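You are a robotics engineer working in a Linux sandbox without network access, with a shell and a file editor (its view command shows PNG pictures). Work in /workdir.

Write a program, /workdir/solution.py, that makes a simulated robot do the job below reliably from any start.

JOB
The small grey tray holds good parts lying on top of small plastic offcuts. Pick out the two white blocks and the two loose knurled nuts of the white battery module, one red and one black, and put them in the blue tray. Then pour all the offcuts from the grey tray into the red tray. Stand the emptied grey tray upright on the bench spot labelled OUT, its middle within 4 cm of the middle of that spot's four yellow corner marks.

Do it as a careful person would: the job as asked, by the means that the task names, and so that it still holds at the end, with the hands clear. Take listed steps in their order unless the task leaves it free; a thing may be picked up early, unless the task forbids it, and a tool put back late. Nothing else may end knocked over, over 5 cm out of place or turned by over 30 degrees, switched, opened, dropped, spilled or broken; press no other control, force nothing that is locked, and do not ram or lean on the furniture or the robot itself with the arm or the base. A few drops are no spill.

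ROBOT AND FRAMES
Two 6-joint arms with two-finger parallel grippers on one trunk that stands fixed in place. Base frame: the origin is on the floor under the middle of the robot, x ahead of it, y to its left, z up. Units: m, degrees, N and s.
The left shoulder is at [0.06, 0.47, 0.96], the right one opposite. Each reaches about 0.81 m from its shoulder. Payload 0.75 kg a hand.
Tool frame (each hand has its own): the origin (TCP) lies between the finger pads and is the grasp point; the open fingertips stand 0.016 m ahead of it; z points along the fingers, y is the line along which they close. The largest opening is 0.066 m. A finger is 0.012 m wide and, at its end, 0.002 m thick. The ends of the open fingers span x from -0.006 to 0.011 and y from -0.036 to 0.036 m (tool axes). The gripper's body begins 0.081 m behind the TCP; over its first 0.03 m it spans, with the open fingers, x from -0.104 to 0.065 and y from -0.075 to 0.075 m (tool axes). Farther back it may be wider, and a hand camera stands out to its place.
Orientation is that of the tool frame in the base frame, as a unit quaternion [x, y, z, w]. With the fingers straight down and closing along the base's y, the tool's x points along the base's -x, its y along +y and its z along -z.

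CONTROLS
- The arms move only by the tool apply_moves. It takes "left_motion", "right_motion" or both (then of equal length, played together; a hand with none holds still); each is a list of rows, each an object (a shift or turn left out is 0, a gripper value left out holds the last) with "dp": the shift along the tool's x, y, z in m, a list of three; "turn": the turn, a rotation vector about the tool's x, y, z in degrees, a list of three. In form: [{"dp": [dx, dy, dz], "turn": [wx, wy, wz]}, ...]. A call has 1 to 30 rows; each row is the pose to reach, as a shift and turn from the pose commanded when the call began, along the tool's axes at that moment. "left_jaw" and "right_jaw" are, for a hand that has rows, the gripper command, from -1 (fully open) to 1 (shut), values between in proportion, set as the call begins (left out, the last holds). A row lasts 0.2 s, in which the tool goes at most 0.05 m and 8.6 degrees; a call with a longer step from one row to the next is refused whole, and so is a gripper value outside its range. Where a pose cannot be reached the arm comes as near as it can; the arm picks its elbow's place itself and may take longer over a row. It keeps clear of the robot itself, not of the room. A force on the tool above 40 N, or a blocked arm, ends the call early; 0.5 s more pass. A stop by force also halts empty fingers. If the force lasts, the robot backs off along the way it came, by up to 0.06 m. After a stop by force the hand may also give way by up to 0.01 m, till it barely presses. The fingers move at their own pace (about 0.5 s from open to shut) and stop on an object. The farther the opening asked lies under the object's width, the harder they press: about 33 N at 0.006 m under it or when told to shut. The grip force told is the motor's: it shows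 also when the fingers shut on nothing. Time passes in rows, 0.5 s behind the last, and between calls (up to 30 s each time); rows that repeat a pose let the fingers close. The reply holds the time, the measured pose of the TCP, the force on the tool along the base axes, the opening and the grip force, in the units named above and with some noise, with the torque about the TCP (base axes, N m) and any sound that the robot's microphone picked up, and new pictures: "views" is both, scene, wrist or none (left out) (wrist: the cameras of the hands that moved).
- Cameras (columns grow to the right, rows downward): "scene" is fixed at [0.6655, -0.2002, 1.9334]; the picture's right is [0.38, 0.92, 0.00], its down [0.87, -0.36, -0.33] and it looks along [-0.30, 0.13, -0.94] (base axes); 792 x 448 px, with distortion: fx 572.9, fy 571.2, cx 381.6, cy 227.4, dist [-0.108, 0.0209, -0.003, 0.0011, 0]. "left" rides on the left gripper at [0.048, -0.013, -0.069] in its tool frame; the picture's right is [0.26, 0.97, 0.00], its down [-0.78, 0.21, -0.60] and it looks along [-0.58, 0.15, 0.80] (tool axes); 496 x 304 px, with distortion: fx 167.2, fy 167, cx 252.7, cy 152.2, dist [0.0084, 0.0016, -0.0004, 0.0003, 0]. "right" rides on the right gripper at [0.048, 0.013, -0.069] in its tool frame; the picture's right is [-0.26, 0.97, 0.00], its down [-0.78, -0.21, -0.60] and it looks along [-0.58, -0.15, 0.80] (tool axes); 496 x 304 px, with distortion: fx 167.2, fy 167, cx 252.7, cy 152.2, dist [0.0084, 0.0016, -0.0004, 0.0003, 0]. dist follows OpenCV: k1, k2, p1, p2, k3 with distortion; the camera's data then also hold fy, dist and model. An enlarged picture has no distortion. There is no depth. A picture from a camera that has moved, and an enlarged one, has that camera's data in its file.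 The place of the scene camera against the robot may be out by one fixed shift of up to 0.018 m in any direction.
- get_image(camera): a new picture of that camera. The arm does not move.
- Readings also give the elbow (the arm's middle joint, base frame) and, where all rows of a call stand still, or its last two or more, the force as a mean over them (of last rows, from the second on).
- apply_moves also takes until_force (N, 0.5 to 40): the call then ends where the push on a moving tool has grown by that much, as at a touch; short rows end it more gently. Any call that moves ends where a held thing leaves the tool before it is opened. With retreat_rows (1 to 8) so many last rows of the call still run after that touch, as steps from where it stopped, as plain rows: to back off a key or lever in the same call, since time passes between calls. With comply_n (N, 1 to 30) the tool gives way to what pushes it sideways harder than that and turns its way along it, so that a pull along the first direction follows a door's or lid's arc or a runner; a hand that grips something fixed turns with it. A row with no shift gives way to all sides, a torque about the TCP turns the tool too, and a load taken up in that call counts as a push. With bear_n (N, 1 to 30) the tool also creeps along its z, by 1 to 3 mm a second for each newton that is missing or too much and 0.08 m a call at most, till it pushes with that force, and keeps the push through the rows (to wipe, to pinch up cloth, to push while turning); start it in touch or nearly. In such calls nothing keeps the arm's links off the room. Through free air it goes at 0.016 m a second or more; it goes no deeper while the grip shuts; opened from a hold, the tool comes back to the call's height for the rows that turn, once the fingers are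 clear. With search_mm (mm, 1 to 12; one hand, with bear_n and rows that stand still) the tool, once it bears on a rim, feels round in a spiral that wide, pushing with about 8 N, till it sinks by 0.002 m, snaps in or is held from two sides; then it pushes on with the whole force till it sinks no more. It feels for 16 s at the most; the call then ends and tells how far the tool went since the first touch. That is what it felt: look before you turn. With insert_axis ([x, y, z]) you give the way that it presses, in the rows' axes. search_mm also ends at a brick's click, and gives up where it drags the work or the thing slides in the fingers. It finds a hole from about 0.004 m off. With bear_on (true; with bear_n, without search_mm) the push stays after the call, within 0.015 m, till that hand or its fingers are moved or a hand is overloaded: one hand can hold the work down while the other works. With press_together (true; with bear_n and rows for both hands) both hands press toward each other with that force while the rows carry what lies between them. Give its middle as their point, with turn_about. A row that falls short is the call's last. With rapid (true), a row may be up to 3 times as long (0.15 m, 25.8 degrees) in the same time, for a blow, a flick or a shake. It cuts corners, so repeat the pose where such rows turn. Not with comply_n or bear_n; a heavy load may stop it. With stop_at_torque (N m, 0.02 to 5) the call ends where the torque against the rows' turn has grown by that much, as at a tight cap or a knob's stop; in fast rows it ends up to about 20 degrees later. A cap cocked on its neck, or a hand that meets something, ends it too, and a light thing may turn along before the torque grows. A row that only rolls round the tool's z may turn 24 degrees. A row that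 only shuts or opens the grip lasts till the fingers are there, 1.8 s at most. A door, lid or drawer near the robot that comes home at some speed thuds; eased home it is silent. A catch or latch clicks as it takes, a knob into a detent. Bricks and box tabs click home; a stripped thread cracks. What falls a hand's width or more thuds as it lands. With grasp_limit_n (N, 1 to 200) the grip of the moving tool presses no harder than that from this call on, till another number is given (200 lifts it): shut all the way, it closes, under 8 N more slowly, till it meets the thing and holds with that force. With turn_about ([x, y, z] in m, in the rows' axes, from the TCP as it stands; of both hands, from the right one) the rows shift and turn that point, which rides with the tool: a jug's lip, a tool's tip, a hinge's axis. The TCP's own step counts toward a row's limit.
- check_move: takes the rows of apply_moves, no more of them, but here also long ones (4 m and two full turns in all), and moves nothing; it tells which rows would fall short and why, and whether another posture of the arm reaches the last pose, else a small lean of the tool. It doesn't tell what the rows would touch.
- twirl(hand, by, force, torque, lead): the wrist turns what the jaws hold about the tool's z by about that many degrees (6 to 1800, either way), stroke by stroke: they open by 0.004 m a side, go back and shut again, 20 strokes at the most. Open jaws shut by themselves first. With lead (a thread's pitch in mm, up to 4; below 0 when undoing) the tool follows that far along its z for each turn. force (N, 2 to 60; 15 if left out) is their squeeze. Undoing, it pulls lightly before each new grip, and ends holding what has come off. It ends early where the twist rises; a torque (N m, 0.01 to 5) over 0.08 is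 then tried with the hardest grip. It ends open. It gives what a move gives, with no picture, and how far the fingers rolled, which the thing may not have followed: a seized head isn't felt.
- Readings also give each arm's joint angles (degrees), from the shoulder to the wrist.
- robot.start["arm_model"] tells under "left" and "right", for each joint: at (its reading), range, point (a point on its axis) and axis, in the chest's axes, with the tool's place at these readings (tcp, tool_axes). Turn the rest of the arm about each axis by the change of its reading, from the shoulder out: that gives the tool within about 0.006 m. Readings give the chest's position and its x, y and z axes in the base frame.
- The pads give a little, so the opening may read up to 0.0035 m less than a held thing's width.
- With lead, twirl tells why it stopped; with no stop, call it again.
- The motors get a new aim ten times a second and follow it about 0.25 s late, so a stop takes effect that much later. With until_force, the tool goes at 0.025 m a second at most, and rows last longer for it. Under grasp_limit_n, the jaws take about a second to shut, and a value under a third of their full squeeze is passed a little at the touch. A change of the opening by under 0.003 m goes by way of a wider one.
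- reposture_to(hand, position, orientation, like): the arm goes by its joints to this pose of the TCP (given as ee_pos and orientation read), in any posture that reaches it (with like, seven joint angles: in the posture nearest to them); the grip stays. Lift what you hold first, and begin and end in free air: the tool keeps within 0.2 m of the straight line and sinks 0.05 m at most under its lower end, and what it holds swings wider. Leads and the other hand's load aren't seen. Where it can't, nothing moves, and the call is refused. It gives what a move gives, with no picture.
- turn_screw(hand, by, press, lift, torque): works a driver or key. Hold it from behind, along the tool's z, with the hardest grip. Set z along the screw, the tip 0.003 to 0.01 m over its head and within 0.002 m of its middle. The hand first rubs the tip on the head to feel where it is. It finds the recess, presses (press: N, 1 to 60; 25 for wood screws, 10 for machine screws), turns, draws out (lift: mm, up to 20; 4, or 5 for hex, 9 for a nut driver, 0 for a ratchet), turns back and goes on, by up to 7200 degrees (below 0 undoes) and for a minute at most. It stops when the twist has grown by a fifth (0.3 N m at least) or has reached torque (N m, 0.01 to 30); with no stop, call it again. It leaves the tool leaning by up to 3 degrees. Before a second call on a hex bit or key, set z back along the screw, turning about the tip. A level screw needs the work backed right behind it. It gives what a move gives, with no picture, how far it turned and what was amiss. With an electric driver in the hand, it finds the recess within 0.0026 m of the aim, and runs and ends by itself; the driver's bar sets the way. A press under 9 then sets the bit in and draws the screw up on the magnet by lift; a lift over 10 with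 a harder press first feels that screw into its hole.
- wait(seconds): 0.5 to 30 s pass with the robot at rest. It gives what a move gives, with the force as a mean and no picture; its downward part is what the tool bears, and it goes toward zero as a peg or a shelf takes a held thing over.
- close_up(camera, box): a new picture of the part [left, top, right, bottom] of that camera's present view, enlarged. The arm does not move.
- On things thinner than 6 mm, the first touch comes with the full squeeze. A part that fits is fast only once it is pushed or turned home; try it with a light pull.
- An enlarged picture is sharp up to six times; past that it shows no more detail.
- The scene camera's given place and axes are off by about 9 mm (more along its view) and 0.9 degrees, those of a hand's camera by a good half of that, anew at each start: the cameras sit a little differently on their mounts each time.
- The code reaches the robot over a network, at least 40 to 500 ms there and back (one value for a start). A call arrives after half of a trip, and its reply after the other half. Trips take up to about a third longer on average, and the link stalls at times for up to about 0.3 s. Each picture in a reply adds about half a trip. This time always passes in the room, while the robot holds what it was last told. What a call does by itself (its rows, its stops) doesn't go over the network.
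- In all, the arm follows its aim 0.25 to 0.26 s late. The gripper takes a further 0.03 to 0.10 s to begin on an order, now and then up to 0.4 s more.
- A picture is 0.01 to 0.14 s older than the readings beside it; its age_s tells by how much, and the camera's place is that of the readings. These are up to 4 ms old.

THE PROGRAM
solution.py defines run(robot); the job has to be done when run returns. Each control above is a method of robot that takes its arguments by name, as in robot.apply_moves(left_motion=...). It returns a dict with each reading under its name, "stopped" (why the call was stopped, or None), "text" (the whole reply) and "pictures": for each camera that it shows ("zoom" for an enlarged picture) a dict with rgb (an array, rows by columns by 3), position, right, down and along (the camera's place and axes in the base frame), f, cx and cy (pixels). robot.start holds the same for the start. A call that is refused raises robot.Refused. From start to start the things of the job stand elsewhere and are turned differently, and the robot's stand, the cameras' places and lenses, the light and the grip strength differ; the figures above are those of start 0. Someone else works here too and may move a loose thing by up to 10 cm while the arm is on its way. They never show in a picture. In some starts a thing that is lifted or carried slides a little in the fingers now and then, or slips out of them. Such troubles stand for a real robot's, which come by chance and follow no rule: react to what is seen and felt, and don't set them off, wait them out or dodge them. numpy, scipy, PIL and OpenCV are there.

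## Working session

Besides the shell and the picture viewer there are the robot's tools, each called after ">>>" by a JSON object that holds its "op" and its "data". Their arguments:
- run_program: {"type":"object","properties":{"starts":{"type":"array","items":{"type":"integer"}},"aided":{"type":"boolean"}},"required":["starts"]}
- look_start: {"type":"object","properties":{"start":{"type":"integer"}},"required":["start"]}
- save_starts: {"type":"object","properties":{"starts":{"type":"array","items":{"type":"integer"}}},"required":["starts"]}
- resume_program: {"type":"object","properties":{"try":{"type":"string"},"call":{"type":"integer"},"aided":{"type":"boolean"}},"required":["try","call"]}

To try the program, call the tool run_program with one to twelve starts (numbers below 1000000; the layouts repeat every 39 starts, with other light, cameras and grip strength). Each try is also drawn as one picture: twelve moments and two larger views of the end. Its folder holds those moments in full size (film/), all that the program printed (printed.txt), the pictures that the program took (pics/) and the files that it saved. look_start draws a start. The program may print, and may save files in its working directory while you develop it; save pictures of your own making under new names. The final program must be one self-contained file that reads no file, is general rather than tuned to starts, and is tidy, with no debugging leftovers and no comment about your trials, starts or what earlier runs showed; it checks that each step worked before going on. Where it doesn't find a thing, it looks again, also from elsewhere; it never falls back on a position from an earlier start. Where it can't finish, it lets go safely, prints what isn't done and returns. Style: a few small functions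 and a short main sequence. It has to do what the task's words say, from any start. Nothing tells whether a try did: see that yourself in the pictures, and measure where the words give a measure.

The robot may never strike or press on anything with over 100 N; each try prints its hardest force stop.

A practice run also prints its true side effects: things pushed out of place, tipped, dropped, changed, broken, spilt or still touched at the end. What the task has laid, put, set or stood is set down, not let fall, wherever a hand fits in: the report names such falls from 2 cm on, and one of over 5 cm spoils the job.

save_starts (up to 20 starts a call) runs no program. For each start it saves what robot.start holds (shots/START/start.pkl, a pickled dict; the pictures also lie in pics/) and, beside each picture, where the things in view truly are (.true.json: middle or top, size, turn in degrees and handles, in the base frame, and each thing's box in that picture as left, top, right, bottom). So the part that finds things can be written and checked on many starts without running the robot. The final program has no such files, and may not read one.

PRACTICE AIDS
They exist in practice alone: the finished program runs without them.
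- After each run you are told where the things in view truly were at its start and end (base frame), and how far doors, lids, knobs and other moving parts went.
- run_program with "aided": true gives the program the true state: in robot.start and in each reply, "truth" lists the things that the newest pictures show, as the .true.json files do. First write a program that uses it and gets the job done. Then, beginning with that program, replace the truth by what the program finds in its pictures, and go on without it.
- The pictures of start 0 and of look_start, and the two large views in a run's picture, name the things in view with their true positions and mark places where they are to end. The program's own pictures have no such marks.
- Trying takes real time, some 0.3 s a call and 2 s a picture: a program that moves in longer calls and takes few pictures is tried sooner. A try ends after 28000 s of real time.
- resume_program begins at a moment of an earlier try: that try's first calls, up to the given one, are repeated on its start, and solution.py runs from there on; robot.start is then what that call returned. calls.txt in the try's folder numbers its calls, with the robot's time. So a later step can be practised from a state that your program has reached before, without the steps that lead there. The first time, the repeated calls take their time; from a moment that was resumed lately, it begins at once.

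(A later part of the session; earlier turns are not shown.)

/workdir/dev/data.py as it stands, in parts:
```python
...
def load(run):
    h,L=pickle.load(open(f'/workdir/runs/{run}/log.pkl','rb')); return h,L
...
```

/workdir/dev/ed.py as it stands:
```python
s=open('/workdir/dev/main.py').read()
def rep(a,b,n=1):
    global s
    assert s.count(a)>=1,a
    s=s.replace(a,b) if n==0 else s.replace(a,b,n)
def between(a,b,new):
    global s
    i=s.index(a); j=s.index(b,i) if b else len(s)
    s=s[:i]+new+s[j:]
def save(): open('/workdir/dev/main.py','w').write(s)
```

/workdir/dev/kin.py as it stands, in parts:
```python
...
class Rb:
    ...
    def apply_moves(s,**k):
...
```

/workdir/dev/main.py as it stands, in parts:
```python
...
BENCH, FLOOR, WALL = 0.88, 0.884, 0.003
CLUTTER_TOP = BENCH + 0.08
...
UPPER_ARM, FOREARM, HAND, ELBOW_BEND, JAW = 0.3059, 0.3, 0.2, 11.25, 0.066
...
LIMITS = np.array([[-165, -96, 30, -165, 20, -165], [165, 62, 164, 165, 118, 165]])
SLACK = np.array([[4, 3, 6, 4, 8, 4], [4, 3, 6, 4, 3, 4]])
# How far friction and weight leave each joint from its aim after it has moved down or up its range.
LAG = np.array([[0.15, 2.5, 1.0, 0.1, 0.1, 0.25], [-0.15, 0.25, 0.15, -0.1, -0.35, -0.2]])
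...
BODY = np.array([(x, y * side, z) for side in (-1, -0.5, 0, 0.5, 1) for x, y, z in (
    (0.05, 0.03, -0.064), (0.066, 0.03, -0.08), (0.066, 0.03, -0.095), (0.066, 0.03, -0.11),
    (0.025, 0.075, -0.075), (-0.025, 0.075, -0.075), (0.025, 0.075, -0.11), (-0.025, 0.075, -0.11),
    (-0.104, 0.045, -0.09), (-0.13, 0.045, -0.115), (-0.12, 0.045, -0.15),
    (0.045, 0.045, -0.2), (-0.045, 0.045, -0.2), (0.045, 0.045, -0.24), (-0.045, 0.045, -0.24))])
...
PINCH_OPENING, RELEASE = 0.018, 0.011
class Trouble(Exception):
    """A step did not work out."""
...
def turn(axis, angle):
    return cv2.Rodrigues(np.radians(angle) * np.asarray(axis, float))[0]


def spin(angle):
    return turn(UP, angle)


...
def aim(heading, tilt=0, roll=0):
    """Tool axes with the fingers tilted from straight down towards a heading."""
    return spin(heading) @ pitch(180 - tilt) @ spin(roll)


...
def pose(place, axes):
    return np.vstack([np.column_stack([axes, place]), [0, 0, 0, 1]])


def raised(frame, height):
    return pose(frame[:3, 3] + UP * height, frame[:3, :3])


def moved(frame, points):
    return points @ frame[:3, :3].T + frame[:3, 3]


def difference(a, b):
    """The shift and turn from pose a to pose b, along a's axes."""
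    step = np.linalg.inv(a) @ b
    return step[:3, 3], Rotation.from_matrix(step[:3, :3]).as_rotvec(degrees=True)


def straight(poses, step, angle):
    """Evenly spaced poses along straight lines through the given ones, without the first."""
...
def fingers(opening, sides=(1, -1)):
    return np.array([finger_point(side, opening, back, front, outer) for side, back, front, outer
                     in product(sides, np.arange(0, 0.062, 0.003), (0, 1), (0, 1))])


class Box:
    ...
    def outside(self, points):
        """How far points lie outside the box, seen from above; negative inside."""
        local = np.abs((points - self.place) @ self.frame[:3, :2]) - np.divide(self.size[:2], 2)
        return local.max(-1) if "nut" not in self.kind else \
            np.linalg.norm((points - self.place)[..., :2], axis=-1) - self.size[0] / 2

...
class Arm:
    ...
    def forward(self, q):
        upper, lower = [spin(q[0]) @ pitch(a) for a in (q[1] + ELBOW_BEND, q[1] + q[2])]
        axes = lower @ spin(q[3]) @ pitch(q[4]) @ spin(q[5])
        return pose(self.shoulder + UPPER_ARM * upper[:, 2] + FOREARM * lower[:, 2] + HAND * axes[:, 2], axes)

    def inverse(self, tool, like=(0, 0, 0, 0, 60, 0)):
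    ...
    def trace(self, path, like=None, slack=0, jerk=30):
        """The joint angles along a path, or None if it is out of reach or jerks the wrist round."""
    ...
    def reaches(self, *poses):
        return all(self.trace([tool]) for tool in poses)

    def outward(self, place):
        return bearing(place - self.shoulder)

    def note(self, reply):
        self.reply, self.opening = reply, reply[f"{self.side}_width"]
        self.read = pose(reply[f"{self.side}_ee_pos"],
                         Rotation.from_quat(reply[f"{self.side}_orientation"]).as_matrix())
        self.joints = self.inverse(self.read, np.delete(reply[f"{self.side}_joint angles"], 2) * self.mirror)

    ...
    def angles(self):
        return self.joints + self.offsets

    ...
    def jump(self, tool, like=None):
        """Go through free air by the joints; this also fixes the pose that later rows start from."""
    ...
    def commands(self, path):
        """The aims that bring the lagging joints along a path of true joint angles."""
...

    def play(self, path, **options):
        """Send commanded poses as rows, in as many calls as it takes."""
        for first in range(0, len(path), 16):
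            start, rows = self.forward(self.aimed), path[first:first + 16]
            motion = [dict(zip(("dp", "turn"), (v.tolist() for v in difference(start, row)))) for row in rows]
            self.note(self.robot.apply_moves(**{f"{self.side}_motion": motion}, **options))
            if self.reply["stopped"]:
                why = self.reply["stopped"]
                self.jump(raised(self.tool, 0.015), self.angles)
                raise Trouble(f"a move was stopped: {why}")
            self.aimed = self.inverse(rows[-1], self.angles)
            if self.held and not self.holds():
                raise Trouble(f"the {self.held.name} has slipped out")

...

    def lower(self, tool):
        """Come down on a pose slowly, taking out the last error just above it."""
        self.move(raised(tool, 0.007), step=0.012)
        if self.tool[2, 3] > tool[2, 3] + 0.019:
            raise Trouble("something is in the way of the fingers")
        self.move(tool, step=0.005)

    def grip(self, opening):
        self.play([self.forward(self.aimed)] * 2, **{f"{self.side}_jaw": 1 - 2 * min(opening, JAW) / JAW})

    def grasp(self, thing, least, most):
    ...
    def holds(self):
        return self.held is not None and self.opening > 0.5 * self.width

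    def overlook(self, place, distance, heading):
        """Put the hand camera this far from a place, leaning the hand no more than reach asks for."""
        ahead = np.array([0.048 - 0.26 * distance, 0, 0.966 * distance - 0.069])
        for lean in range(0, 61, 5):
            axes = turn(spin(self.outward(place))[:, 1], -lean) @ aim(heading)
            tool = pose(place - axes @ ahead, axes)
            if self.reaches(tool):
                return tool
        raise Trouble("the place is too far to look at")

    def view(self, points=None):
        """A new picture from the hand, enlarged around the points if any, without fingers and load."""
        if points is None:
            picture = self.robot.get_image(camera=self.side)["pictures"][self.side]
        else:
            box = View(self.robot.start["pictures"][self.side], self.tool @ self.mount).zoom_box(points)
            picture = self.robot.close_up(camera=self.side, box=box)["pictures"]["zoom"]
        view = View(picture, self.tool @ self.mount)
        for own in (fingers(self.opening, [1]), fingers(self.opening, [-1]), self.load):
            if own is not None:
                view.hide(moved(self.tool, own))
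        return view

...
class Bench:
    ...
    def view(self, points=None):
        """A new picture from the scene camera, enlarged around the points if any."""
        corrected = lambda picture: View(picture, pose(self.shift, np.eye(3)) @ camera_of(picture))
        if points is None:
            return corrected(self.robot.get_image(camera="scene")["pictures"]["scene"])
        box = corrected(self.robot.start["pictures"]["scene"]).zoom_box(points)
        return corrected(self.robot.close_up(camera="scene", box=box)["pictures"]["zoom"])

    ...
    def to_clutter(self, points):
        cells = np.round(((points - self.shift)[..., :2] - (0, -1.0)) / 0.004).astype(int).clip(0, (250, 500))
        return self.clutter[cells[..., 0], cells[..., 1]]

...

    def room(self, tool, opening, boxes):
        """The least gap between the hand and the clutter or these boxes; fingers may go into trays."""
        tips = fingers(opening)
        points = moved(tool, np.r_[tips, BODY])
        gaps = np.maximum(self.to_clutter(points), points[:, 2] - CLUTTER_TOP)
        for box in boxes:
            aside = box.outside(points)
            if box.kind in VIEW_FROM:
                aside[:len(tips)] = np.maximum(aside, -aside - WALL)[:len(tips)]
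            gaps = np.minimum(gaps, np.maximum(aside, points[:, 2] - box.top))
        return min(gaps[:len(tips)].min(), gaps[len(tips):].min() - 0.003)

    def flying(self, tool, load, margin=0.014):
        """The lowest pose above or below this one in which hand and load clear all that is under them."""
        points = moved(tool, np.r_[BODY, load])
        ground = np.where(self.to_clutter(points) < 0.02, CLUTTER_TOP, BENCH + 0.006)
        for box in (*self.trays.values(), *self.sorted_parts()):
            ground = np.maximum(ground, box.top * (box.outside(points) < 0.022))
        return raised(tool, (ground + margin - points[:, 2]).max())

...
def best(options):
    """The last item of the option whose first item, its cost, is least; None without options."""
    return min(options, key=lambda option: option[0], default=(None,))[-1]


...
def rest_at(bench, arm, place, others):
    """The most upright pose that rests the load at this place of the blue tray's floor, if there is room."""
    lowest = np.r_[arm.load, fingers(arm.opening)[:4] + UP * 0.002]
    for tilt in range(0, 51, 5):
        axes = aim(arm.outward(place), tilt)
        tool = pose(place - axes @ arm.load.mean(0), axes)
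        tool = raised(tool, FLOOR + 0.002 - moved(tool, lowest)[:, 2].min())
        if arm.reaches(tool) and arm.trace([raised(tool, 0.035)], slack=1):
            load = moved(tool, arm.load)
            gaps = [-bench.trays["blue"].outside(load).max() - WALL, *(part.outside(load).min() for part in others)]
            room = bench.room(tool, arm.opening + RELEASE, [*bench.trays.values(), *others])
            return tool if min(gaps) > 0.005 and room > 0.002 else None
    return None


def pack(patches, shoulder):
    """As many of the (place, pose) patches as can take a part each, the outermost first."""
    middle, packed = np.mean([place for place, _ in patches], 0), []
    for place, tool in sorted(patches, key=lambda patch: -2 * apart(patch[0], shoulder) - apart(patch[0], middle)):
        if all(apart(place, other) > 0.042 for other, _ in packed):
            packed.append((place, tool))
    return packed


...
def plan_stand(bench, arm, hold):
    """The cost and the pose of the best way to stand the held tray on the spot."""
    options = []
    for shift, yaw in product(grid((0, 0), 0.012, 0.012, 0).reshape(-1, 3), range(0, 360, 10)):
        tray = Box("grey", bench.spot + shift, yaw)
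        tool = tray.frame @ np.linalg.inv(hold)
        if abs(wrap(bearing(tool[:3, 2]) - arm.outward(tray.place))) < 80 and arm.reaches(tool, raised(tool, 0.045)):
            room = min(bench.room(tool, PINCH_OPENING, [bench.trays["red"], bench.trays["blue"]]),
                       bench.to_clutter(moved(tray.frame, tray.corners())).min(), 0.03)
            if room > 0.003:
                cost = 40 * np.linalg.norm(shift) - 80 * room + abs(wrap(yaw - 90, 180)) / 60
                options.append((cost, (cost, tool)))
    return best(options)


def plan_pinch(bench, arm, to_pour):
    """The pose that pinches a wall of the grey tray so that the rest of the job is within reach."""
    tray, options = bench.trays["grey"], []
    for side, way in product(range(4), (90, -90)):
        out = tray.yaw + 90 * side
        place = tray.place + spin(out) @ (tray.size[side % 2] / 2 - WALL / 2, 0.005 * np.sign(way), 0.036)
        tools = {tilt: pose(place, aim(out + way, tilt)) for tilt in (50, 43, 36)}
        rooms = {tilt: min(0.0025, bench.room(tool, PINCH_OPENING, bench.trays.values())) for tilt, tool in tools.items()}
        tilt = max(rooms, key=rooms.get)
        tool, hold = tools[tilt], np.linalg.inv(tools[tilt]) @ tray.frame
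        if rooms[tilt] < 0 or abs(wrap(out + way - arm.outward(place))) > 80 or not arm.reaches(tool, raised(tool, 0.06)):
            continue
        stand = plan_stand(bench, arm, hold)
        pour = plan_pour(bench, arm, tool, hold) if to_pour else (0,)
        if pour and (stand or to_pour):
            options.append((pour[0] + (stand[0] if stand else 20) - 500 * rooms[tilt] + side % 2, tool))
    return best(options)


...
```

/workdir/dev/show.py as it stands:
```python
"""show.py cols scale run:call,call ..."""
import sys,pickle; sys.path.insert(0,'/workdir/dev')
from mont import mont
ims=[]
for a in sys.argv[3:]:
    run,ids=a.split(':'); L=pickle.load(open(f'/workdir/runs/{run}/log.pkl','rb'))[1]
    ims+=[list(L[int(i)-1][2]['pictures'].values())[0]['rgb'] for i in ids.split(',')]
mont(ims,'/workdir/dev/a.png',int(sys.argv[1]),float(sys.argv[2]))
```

View /workdir/dev/a.png

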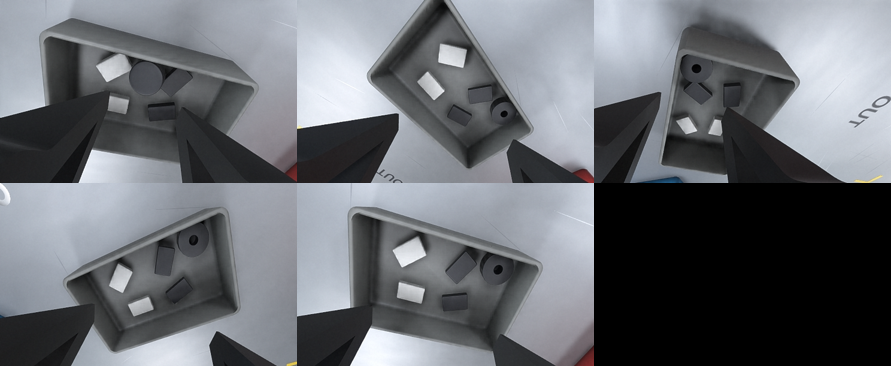

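```bash
cd /workdir; python dev/show.py 2 1.3 016_start53:94,97,104,115; cat dev/t26.py; cat dev/ds.py; cat dev/collect2.py; cat dev/t24.py
```

```text
from ds import *
import inspect
np.set_printoptions(precision=2,suppress=True,linewidth=200)
src=inspect.getsource(main.find_parts).replace('        if sharp and','        DBG.append((kind,blob["m00"]*1e-6/np.prod(SIZES[kind][:2]),np.percentile(sharpness[outline[:, 0, 1], outline[:, 0, 0]], 50),cores[outline[0,0,1],outline[0,0,0]],peaks[outline[0,0,1],outline[0,0,0]]))\n        if sharp and').replace('    parts = []\n','    parts = []; IM.append((cue,mask))\n')
DBG=[];IM=[]; exec(src)
if __name__=='__main__':
  ims=[]
  for a in sys.argv[1:]:
    run,i,k=a.split(':')
    for r,it,v,tray in part_views(run):
        if it['i']==int(i):
            DBG.clear(); IM.clear(); find_parts(v,k.replace('_',' '),tray.place,.6*tray.size[0],tray); print(a,[np.array(d[1:]) for d in DBG],IM[0][0].max())
            ims+=[v.picture['rgb'],cv2.resize(np.dstack([(IM[0][0]*150+50).clip(0,255)]*2+[IM[0][1]*255]).astype('u1'),(304,304))]
  mont(ims,'/workdir/dev/a.png',4,.6)
import sys,glob,pickle; sys.path.insert(0,'/workdir/dev')
from main import *; import main; from mont import mont
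TR=pickle.load(open('/workdir/dev/layouts.pkl','rb'))
def items(pattern='*'):
    for f in sorted(glob.glob(f'/workdir/dev/sets/{pattern}.pkl')):
        run=f.split('/')[-1][:-4]; n=int(run.split('start')[1]); start=pickle.load(open(f'/workdir/shots/{n%39}/start.pkl','rb'))
        for it in pickle.load(open(f,'rb')):
            class Rb: pass
            r=Rb(); r.start=start; arm=Arm(r,it['side'])
            for k in('joints','offsets','doubt','mount','opening'): setattr(arm,k,it[k])
            v=View(it['picture'],arm.tool@arm.mount)
            for side in (1,-1): v.hide(moved(arm.tool,fingers(arm.opening,[side])))
            yield run,it,arm,v,np.r_[TR[n%39]['scrap tray'][:2],BENCH]
def part_views(pattern='*'):
    for f in sorted(glob.glob(f'/workdir/dev/parts/{pattern}.pkl')):
        for it in pickle.load(open(f,'rb')):
            v=View(it['picture'],it['camera']); v.log[np.unpackbits(it['mask'])[:v.log[...,0].size].reshape(v.log.shape[:2])>0]=np.nan
            yield f.split('/')[-1][:-4],it,v,it['tray'] and Box(*it['tray'])
"""Gather the views that parts were searched in."""
import sys,glob,os,pickle; sys.path.insert(0,'/workdir/dev')
from replay import *
os.makedirs('dev/parts',exist_ok=True)
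for d in sorted(glob.glob('runs/0[1-9]*_start*')):
    run=d.split('/')[1]; out=f'dev/parts/{run}.pkl'
    if os.path.exists(out) or not os.path.exists(d+'/log.pkl'): continue
    items={}; taken=[]
    def patch(M,r):
        fp=M.find_parts; tk=M.take
        def w(view,kind,centre,half,tray=None):
            items.setdefault(r.i,dict(i=r.i,picture=view.picture,camera=view.camera,mask=np.packbits(np.isnan(view.log[...,0])),tray=tray and (tray.kind,tray.place,tray.yaw),taken=list(taken),kinds=[]))['kinds'].append(kind)
            return fp(view,kind,centre,half,tray)
        def t(bench,arm,part,*a):
            o=tk(bench,arm,part,*a); taken.append(part.kind); return o
        def stop(*a): raise End
        M.find_parts=w; M.take=t; M.plan_pinch=stop; M.print=lambda *a:None
    replay(run,None,patch); pickle.dump(list(items.values()),open(out,'wb')); print(run,len(items),end='; ')
from ds import *
np.set_printoptions(precision=1,suppress=True,linewidth=200); rd=main.roundness; pos=[];neg=[];n=0;P=[]
for run,it,v,tray in part_views(sys.argv[1] if sys.argv[1:] else '*'):
    if tray is None: continue
    want=Counter(it['taken']) if tray.kind=='blue' else Counter(GOOD_PARTS)-Counter(it['taken']); n+=1
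    for k in Counter(GOOD_PARTS):
        f=find_parts(v,k,tray.place,.6*tray.size[0],tray)
        if k in it['kinds'] and len(f)!=want[k] and (len(it['kinds'])>1 or not f): print(run,it['i'],tray.kind,k,len(f),'want',want[k],[(p.place-tray.place)[:2]*1e3 for p in f])
    if tray.kind=='grey':
        pl=grid(tray.place,.07,.0007,FLOOR+.015); d,r=[inside_view(v,v.cue(x),pl,tray) for x in('dark','red nut')]; s=roundness(d,16)*(cv2.blur(np.nan_to_num(r,nan=1),(15,15))<.25)
        b=pl[np.unravel_index(s.argmax(),s.shape)]; near=np.linalg.norm((pl-tray.place-(-.016,-.001,0))[...,:2],axis=-1)<.012
        if want['black nut'] and 'black nut' in it['kinds']: pos.append(s[near].max()); P.append((b-tray.place)[:2]*1e3)
        neg.append(s[~near].max())
print(n,'pos',np.sort(pos)[:8]*10,np.median(pos),'neg',np.sort(neg)[-6:]*10,'P',np.median(P,0),np.percentile(P,[5,95],axis=0).ravel())
```

View /workdir/dev/a.png

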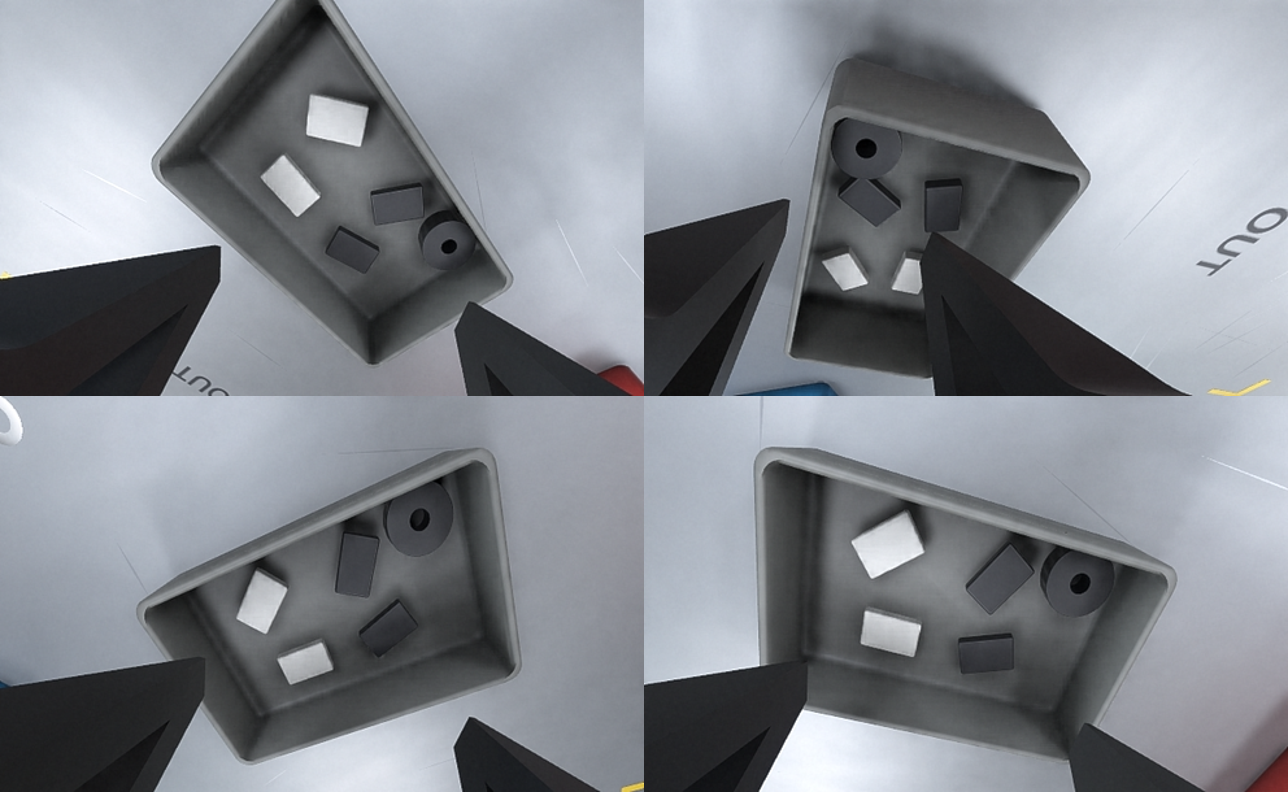

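```bash
cd /workdir; cat > dev/t32.py <<'E'
import glob,pickle,numpy as np
np.set_printoptions(precision=2,suppress=True,linewidth=200)
for d in sorted(glob.glob('runs/0[0-9]*_start*')):
    try: S,L=pickle.load(open(d+'/log.pkl','rb'))
    except Exception as e: continue
    for i,(n,k,o) in enumerate(L):
        if o.get('stopped'):
            side='left' if 'left_motion' in k or k.get('hand')=='left' else 'right'
            print(d,i+1,n,o['stopped'],len(k.get(side+'_motion',[])),'from',np.array(L[i-1][2][side+'_ee_pos'])*1e3,'at',np.array(o[side+'_ee_pos'])*1e3,o[side+'_ft_force'],o[side+'_joint angles'])
            print('   ',o['text'][:300].replace('\n',' | '))
E
python dev/t32.py; grep -h -i "force stop" runs/01[3-6]*/printed.txt | head -30; cat runs/016_start49/printed.txt
```

```text
runs/014_start38 43 apply_moves stopped in row 1 (right hand): the held thing left the tool; the commanded pose is now the measured one 9 from [368.1 -14.8 957.8] at [367.7 -14.9 958.4] [5.1, 7.9, 2.4] [56.4, 43.5, 0.0, 42.3, -1.4, 94.0, -33.5]
    clock: 74.9 | left_ee_pos: [0.2448, 0.6158, 1.1571] | left_orientation: [-0.331, 0.944, 0.006, 0.016] | left_ft_force: [-0.8, -1.0, 0.2] | left_ft_torque: [-0.16, 0.14, 0.01] | left_width: 0.066 | left_grip_force: 0.0 | left_joint angles: [-38.3, -21.7, 0.0, 93.0, 0.0, 106.8, 0.3] | left_elbow: [0.0171, 0.436, 1.26
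runs/015_start50 59 apply_moves stopped in row 11 (left hand): the held thing left the tool; the commanded pose is now the measured one 11 from [437.6 109.4 954.9] at [444.9 -46.8 916.6] [17.2, -26.3, -1.5] [54.8, 46.1, 0.0, 49.6, -5.9, 58.1, 23.4]
    clock: 98.4 | left_ee_pos: [0.4449, -0.0468, 0.9166] | left_orientation: [0.279, 0.932, -0.105, 0.206] | left_ft_force: [17.2, -26.3, -1.5] | left_ft_torque: [-0.38, -0.18, -0.05] | left_width: 0.0 | left_grip_force: 20.4 | left_joint angles: [54.8, 46.1, 0.0, 49.6, -5.9, 58.1, 23.4] | left_elbow: [0.2079, 0.2589, 
Setback: a move was stopped: stopped in row 2 (left hand): the force on the tool passed its limit at 40 N (the readings are from after the stop); the commanded pose is now the measured one
Setback: a move was stopped: stopped in row 4 (left hand): the force on the tool passed its limit at 40 N (the readings are from after the stop); the commanded pose is now the measured one
calls 142 clock 252.6Traceback (most recent call last):
  File "/workdir/dev/t32.py", line 9, in <module>
    print(d,i+1,n,o['stopped'],len(k.get(side+'_motion',[])),'from',np.array(L[i-1][2][side+'_ee_pos'])*1e3,'at',np.array(o[side+'_ee_pos'])*1e3,o[side+'_ft_force'],o[side+'_joint angles'])
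                                                                             ~~~~~~~~~^^^^^^^^^^^^^^^^
KeyError: 'left_ee_pos'
```

```bash
cd /workdir; cat > dev/t32.py <<'E'
import glob,pickle,sys,numpy as np
np.set_printoptions(precision=1,suppress=True,linewidth=200)
for d in sorted(glob.glob('runs/%s_start*'%sys.argv[1])):
    try: S,L=pickle.load(open(d+'/log.pkl','rb'))
    except Exception as e: continue
    last=S
    for i,(n,k,o) in enumerate(L):
        if o.get('stopped') and 'force' in o['stopped']:
            side='left' if 'left_motion' in k or k.get('hand')=='left' else 'right'
            print(d,i+1,n,o['stopped'][:30],len(k.get(side+'_motion',[])),'from',np.array(last[side+'_ee_pos'])*1e3,last[side+'_ft_force'],last[side+'_joint angles'],'at',np.array(o[side+'_ee_pos'])*1e3,o[side+'_ft_force'],o[side+'_joint angles'])
            for r in k.get(side+'_motion',[])[:5]: print('     ',np.array(r['dp'])*1e3,np.array(r['turn']))
        if 'left_ee_pos' in o: last=o
E
python dev/t32.py '0*'; grep -B3 -A3 "move was stopped" runs/016_start49/log.txt runs/016_start53/log.txt | cut -c1-200 | grep -v TROUBLE; python - <<'E'
import pickle
S,L=pickle.load(open('/workdir/runs/016_start49/log.pkl','rb'))
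for n,k,o in L:
    if o.get('stopped'): print(o['text'][-700:]); break
E
```

```text
runs/016_start49 42 apply_moves stopped in row 2 (left hand):  2 from [ 430.2 -141.1  944.5] [-15.4, 28.8, -4.4] [60.1, 58.4, 0.0, 26.0, -5.8, 55.3, 0.3] at [ 428.7 -142.9  918.8] [13.3, -24.8, 5.2] [60.4, 58.1, 0.0, 31.3, -6.5, 50.4, 0.5]
      [-7.6  0.4 -9.9] [ 0.1 -1.6  0.8]
      [-0.7 -1.6 -0.6] [ 0.2 -1.7  1.2]
runs/016_start49 69 apply_moves stopped in row 4 (left hand):  15 from [ 430.3 -139.8  935.6] [-17.7, 30.6, -3.4] [60.1, 58.2, 0.0, 27.9, -5.9, 54.2, 0.2] at [ 421.6 -133.4  941.4] [-17.5, 31.2, -4.7] [60.6, 54.9, 0.0, 32.5, -6.7, 54.3, 8.2]
      [ 0.  0. -0.] [-0.  0. -0.]
      [-13.4   1.4 -29.1] [-0.3 -1.3 -5.7]
      [-13.1   0.1 -39.7] [ -0.4  -1.  -11.3]
      [-13.1  -1.  -50.6] [ -0.5  -0.7 -17. ]
      [-11.7  -2.  -61.5] [ -0.8   0.  -22.8]
runs/016_start53 30 apply_moves stopped in row 4 (left hand):  16 from [ 428.4 -125.3  935. ] [-0.4, 1.5, -7.9] [58.3, 54.4, 0.0, 34.1, -0.2, 54.0, 0.6] at [ 424.7 -120.1  938.3] [-16.8, 28.6, -3.4] [58.2, 52.1, 0.0, 37.8, 0.2, 53.0, -4.2]
      [0. 0. 0.] [ 0.  0. -0.]
      [ 5.8  0.4 -3.4] [0.4 0.6 6.1]
      [  6.    0.7 -12.7] [ 0.7  0.8 12.1]
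      [  9.6   1.  -22.3] [ 1.3  2.  18. ]
      [  9.6   1.3 -31.8] [ 1.7  2.2 24. ]
runs/016_start49/log.txt-#40 68s move [ 438.7 -133.8  947.3] h-58 t40 err [-0.2  0.5 -2.3] [ 0.4  0.2 -0. ] F[-15  29  -4] w25.0 
runs/016_start49/log.txt-#41 68s fit_tray blue[ 460.  -164.2]112 off [ 2.4 -0.3 -0.  -6.4  0.9  0.8] 
runs/016_start49/log.txt-#43 71s jump [ 438.3 -134.3  934.2] h-58 t40 err [-0.8  0.3 -3.1] [0.1 0.2 0. ] F[-16  30  -3] 
runs/016_start49/log.txt-#44 75s move [417.6 126.6 955.3] h-89 t0 err [-0.9  0.5  0.8] [-0.  -0.1 -0.1] F[ 12 -13  -2] w25.0 
runs/016_start49/log.txt-#45 76s move [417.6 126.6 917.3] h-89 t0 err [ 1.1 -0.2 -0.8] [-0.   0.2  0.2] F[ 3 -2  6] w25.0 
runs/016_start49/log.txt-#46 78s move [417.6 126.6 910.3] h-89 t0 err [0.5 0.  0.6] [0.1 0.1 0.1] F[ 3 -4  7] w25.0 
--
runs/016_start49/log.txt-#68 116s move [ 438.8 -132.   945.5] h-58 t40 err [ 0.6 -0.4 -8.8] [-0.2  0.2  0.2] F[-18  31  -3] w36.0 
runs/016_start49/log.txt-#68 116s let_go  
runs/016_start49/log.txt-#70 118s jump [ 430.3 -126.2  957.3] h-53 t38 err [-0.4 -0.3 -2.3] [0.1 0.3 0. ] F[-16  30  -5] 
runs/016_start49/log.txt-#71 120s move [ 429.9 -126.5  960. ] h-53 t38 err [-0.5 -0.1 -0.5] [-0.1  0.1  0.2] F[-15  30  -6] w66.1 
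runs/016_start49/log.txt-#71 120s let_go  
runs/016_start49/log.txt-#72 123s move [ 418.5  -46.6 1064.9] h-104 t30 err [ 0.5 -1.  -0.1] [-0.   0.2 -0.3] F[-3  2 -8] w66.1 
--
runs/016_start53/log.txt-#29 48s move [ 428.7 -131.   945.5] h-58 t40 err [-0.   0.5 -1.7] [-0.2  0.1  0.1] F[ 0  2 -8] w36.2 
runs/016_start53/log.txt-#29 48s let_go  
runs/016_start53/log.txt-#31 52s jump [ 424.9 -125.2  962. ] h-62 t39 err [-0.4  0.1 -0.9] [ 0.   0.3 -0.1] F[-16  27  -6] 
runs/016_start53/log.txt-#32 52s move [ 424.6 -125.1  966.1] h-62 t39 err [-0.2  0.5 -0.4] [-0.   0.1  0. ] F[-18  28  -7] w65.9 
runs/016_start53/log.txt-#32 52s let_go  
runs/016_start53/log.txt-#33 55s move [ 380.6  -54.9 1062.1] h-99 t30 err [ 1.2  1.3 -0.3] [-0.2  0.2 -0.5] F[ 0  2 -9] w65.9 
: [0.2019, 0.2209, 1.0681]
right_ee_pos: [0.2445, -0.617, 1.1573]
right_orientation: [0.326, 0.945, -0.006, 0.015]
right_ft_force: [0.3, 0.9, -0.4]
right_ft_torque: [0.01, 0.1, -0.03]
right_width: 0.0661
right_grip_force: 0.1
right_joint angles: [-38.5, -21.6, 0.0, 92.9, -0.1, 106.8, -0.5]
right_elbow: [0.0169, -0.436, 1.2609]
left joints allow a turn about the tool's z of: [170.0, -170.0]
chest position: [0.0001, -0.0001, 0.96]
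chest axes: [[1.0, 0.0, 0.0001], [0.0, 1.0, 0.0], [-0.0001, 0.0, 1.0]]
stops so far: 1, the hardest at 40 N
stopped in row 2 (left hand): the force on the tool passed its limit at 40 N (the readings are from after the stop); the commanded pose is now the measured one
```

```bash
cd /workdir; cp dev/main.py dev/main_v4.py; cat > dev/e1.py <<'E'
from ed import *
between('    def play(self, path, **options):','    def lower(self, tool):','''    def play(self, path, opening=None):
        """Send commanded poses as rows, in as many calls as it takes. Tells whether all were played."""
        jaw = {} if opening is None else {f"{self.side}_jaw": 1 - 2 * min(opening, JAW) / JAW}
        for first in range(0, len(path), 16):
            start, rows = self.forward(self.aimed), path[first:first + 16]
            motion = [dict(zip(("dp", "turn"), (v.tolist() for v in difference(start, row)))) for row in rows]
            self.note(self.robot.apply_moves(**{f"{self.side}_motion": motion}, **jaw))
            stopped, self.aimed = self.reply["stopped"], self.inverse(rows[-1], self.angles)
            if stopped:
                self.jump(raised(self.tool, 0.015), self.angles)
            if self.held and not self.holds():
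                raise Trouble(f"the {self.held.name} has slipped out")
            if stopped:
                return False
        return True

    def move(self, *poses, opening=None, step=0.03, angle=6.5):
        for attempt in range(3):
            line = straight([self.tool, *poses], step / (1 + attempt), angle / (1 + attempt))
            path = self.trace(line, self.angles, slack=2, jerk=50)
            if path is None:
                raise Trouble("a move is out of reach")
            aims = [self.forward(q) for q in (self.aimed, *self.commands(path))]
            if self.play(straight(aims, 0.048, 7.2), opening):
                surprise = (self.joints - self.aimed - self.lag[self.way, range(6)]).clip(-0.8, 0.8)
                self.lag[self.way, range(6)] += 0.25 * surprise
                self.lag = self.lag.clip(LAG - 1.2, LAG + 1.2)
                return
            # With the elbow nearly straight, friction alone can read as a stopping force.
            if self.angles[2] > EASY_ELBOW + 8:
                break
            poses = line[np.argmin([abs(q - self.angles).sum() for q in path]):]
        raise Trouble("a move was stopped")

''')
rep('''        self.play([self.forward(self.aimed)] * 2, **{f"{self.side}_jaw": 1 - 2 * min(opening, JAW) / JAW})
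''','''        if not self.play([self.forward(self.aimed)] * 2, opening):
            raise Trouble("the fingers were stopped")
''')
rep('''SLACK = np''','''EASY_ELBOW = 42
SLACK = np''')
rep('''    def outward(self, place):''','''    def easiest(self, poses):
        """The first pose that is reached with the elbow well bent, else the one that bends it most."""
        bends = [(-min(EASY_ELBOW, self.inverse(tool)[2]), tool) for tool in poses if self.reaches(tool)]
        return best(bends)

    def outward(self, place):''')
between('''        for lean in range(0, 61, 5):''','''    def view(self, points=None):
        """A new picture from the hand''','''        leans = [turn(spin(self.outward(place))[:, 1], -lean) @ aim(heading) for lean in range(0, 61, 5)]
        tool = self.easiest(pose(place - axes @ ahead, axes) for axes in leans)
        if tool is None:
            raise Trouble("the place is too far to look at")
        return tool

''')
between('''    for tilt in range(0, 51, 5):''','def pack(','''    leans = [aim(arm.outward(place), tilt) for tilt in range(0, 51, 5)]
    tools = [pose(place - axes @ arm.load.mean(0), axes) for axes in leans]
    tool = arm.easiest(raised(tool, FLOOR + 0.002 - moved(tool, lowest)[:, 2].min()) for tool in tools)
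    if tool is None or not arm.trace([raised(tool, 0.035)], slack=1):
        return None
    blue, load = bench.trays["blue"], moved(tool, arm.load)
    gaps = [-blue.outside(load).max() - WALL, *(part.outside(load).min() for part in others)]
    return tool if min(gaps) > 0.005 and bench.room(tool, arm.opening + RELEASE, others, blue) > 0.002 else None


''')
between('''    def room(self, tool, opening, boxes):''','''    def flying(''','''    def room(self, tool, opening, parts=(), within=None):
        """The least gap between the hand and the clutter, the trays or these parts.

        The fingers may go into any tray, and must not leave the one that they are to stay within.
        """
        tips = fingers(opening)
        points = moved(tool, np.r_[tips, BODY])
        gaps = np.maximum(self.to_clutter(points), points[:, 2] - CLUTTER_TOP)
        for box in (*self.trays.values(), *parts):
            aside = box.outside(points)
            if box.kind in self.trays:
                inside = -aside[:len(tips)] - WALL
                aside[:len(tips)] = inside if box is within else np.maximum(aside[:len(tips)], inside)
            gaps = np.minimum(gaps, np.maximum(aside, points[:, 2] - box.top))
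        return min(gaps[:len(tips)].min(), gaps[len(tips):].min() - 0.003)

''')
rep('bench.room(tool, PINCH_OPENING, [bench.trays["red"], bench.trays["blue"]])','bench.room(tool, PINCH_OPENING)')
rep('bench.room(tool, PINCH_OPENING, bench.trays.values())','bench.room(tool, PINCH_OPENING)')
save()
E
cd dev; python e1.py; grep -n "def fingers" -A4 main.py; cat kin.py; cat t15.py
```

```text
110:def fingers(opening, sides=(1, -1)):
111-    return np.array([finger_point(side, opening, back, front, outer) for side, back, front, outer
112-                     in product(sides, np.arange(0, 0.062, 0.003), (0, 1), (0, 1))])
113-
114-
"""Whole runs on an ideal arm with true perception: kin.py moved? seeds layouts..."""
import sys,pickle,time; sys.path.insert(0,'/workdir/dev')
import main; from main import *
np.set_printoptions(precision=0,suppress=True,linewidth=200)
S=pickle.load(open('/workdir/dev/t14.pkl','rb')); TR=pickle.load(open('/workdir/dev/layouts.pkl','rb'))
main.LAG[:]=0; W={}
class Dummy:
    def hide(s,*a): pass
class Rb:
    class Refused(Exception): pass
    def __init__(s,i): s.start=pickle.load(open(f'/workdir/shots/{i}/start.pkl','rb')); s.r=dict(s.start,stopped=None); s.arms={h:Arm(s,h) for h in('left','right')}; s.q={h:a.joints for h,a in s.arms.items()}; s.rows=0
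    def put(s,h,T,like):
        a=s.arms[h]; s.q[h]=q=a.inverse(T,like); s.r=dict(s.r); s.r.update({h+'_ee_pos':T[:3,3],h+'_orientation':Rotation.from_matrix(T[:3,:3]).as_quat(),h+'_joint angles':np.insert(q*a.mirror,2,0)}); return s.r
    def reposture_to(s,hand,position,orientation,like): return s.put(hand,pose(position,Rotation.from_quat(orientation).as_matrix()),np.delete(like,2)*s.arms[hand].mirror)
    def apply_moves(s,**k):
        h='left' if 'left_motion' in k else 'right'; T0=s.arms[h].forward(s.q[h])
        for row in k[h+'_motion']: s.put(h,T0@pose(row['dp'],turn(row['turn'],1)),s.q[h]); s.rows+=1
        if h+'_jaw' in k:
            w=(1-k[h+'_jaw'])/2*JAW; s.r[h+'_grip_force']=33*(w==0)
            if w==0:
                p=min(W['parts'],key=lambda p:apart(p.place,T0[:3,3])); w=.002
                if T0[2,3]<.9145 and apart(p.place,T0[:3,3])<.012: w=p.size[1]; W['parts'].remove(p)
            s.r[h+'_width']=w
        return s.r
def survey(b,arms):
    for a in arms: a.jump(a.rest)
    b.trays=dict(W['trays']); b.spot=W['spot']; b.clutter=W['clutter']
def calibrate(a): a.mount=np.eye(4)
def note_left(b,t,nl=Bench.note_left):
    nl(b,t)
    if t.kind=='grey': W['trays']['grey']=t
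    else: W['parts'].append(Box(t.kind,t.place+rng.normal(0,.003,3),t.yaw,FLOOR))
noisy=lambda t:Box(t.kind,t.place+rng.normal(0,.001,3),t.yaw+rng.normal(0,1),t.place[2])
main.survey=survey; Arm.calibrate=calibrate; Arm.view=lambda a,p=None:Dummy(); Bench.view=lambda a,p=None:Dummy(); Bench.note_left=note_left
main.find_tray=lambda v,k,*a,**kw:noisy(W['trays'][k]); Arm.fit_tray=lambda a,v,t,*r:noisy(W['trays'][t.kind]); main.find_spot=lambda *a:W['spot']; main.is_littered=lambda *a:False
main.find_parts=lambda v,k,c,h,t=None:[noisy(p) for p in W['parts'] if p.kind==k and t is not None and t.outside(p.place)<0]
def clear(a,b): return min(a.outside(moved(b.frame,grid((0,0),np.divide(b.size[:2],2),.005,0).reshape(-1,3))).min(),1)
for seed in range(*map(int,sys.argv[2].split(':'))):
  for i in map(int,sys.argv[3:]) if sys.argv[3:] else range(39):
    rng=np.random.default_rng([seed,i]); tr,spot,cl=S[i]; T=TR[i]
    W.update(trays={k:Box(k,T[n][:2],tr[k].yaw if k!='grey' else 90) for k,n in(('grey','scrap tray'),('blue','busbar tray'),('red','reject tray'))},spot=np.r_[T['outfeed spot'][:2],BENCH],clutter=cl.astype('f4')); note=''
    if sys.argv[1]!='none':
        k=sys.argv[1]; b=Bench(None); b.clutter=W['clutter']
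        for _ in range(200):
            a=rng.uniform(0,360); d=rng.uniform(.04,.1)*spin(a)[:,0]; o=W['trays'][k]; n=Box(k,o.place+d,o.yaw+rng.uniform(-20,20))
            if all(clear(n,t)>.01 for t in [*W['trays'].values(),Box('grey',W['spot'],90)] if t.kind!=k or t.place[0]==W['spot'][0]) and b.to_clutter(moved(n.frame,n.corners())).min()>.01 and n.place[0]>.3: W['trays'][k]=n; note='%s %s %.0f'%(k,d[:2]*1e3,n.yaw); break
    g=W['trays']['grey']; W['parts']=[Box(k,moved(g.frame,np.array([y,-x,0])),g.yaw,z) for k,x,y,z in(('block',0,-.034,.889),('block',0,.035,.889),('red nut',.016,-.002,.887),('black nut',-.016,-.001,.887))]
    out=[]; main.print=lambda *a:out.append(' '.join(map(str,a))[:70]); r=Rb(i); t0=time.time(); main.run(r)
    if out: print('\n',seed,i,note,dict(Counter(out)),flush=True)
    else: print('.',end='',flush=True)
import sys,pickle,time; sys.path.insert(0,'/workdir/dev')
from main import *
np.set_printoptions(precision=0,suppress=True,linewidth=200)
S=pickle.load(open('dev/t14.pkl','rb')); TR=pickle.load(open('dev/layouts.pkl','rb')); rng=np.random.default_rng(0)
class Rb: pass
for i in map(int,sys.argv[1:]) if sys.argv[1:] else range(39):
    r=Rb(); r.start=pickle.load(open(f'shots/{i}/start.pkl','rb')); b=Bench(r); tr,b.spot,b.clutter=S[i]; b.clutter=b.clutter.astype('f4')
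    b.trays={k:Box(k,t.place,t.yaw) for k,t in tr.items()}
    g=b.trays['grey']=Box('grey',TR[i%39]['scrap tray'][:2],90); arm=Arm(r,'left' if g.place[1]>0 else 'right'); t0=time.time()
    parts=[Box('block',g.place+(0,-.034,0),90,.889),Box('block',g.place+(0,.035,0),90,.889),Box('red nut',g.place+(.016,-.002,0),0,.887),Box('black nut',g.place+(-.016,-.001,0),0,.887)]
    s='%2d %s'%(i,arm.side[0])
    for k,p in enumerate(parts):
        t,o,w=plan_grasp(b,arm,p,parts[k+1:]); s+=' g%2.0f,%2.0f'%(np.degrees(np.arccos(-t[2,2])),(o-w)*1e3); arm.opening=w; arm.load=load=moved(np.linalg.inv(t)@p.frame,p.corners()); d=plan_drop(b,arm,3-k)
        s+=(' t%2.0f/%2.0f'%(np.degrees(np.arccos(-d[2,2])),-1e3*b.trays['blue'].outside(moved(d,load.mean(0)))) if d is not None else ' NONE')
        if d is not None: b.note_left(Box(p.kind,moved(d,load.mean(0))+rng.normal(0,.003,3),bearing((d@np.linalg.inv(t)@p.frame)[:3,0])))
    print(s,'%.1fs'%(time.time()-t0),end=' | ' if i%2==0 else '\n')
```

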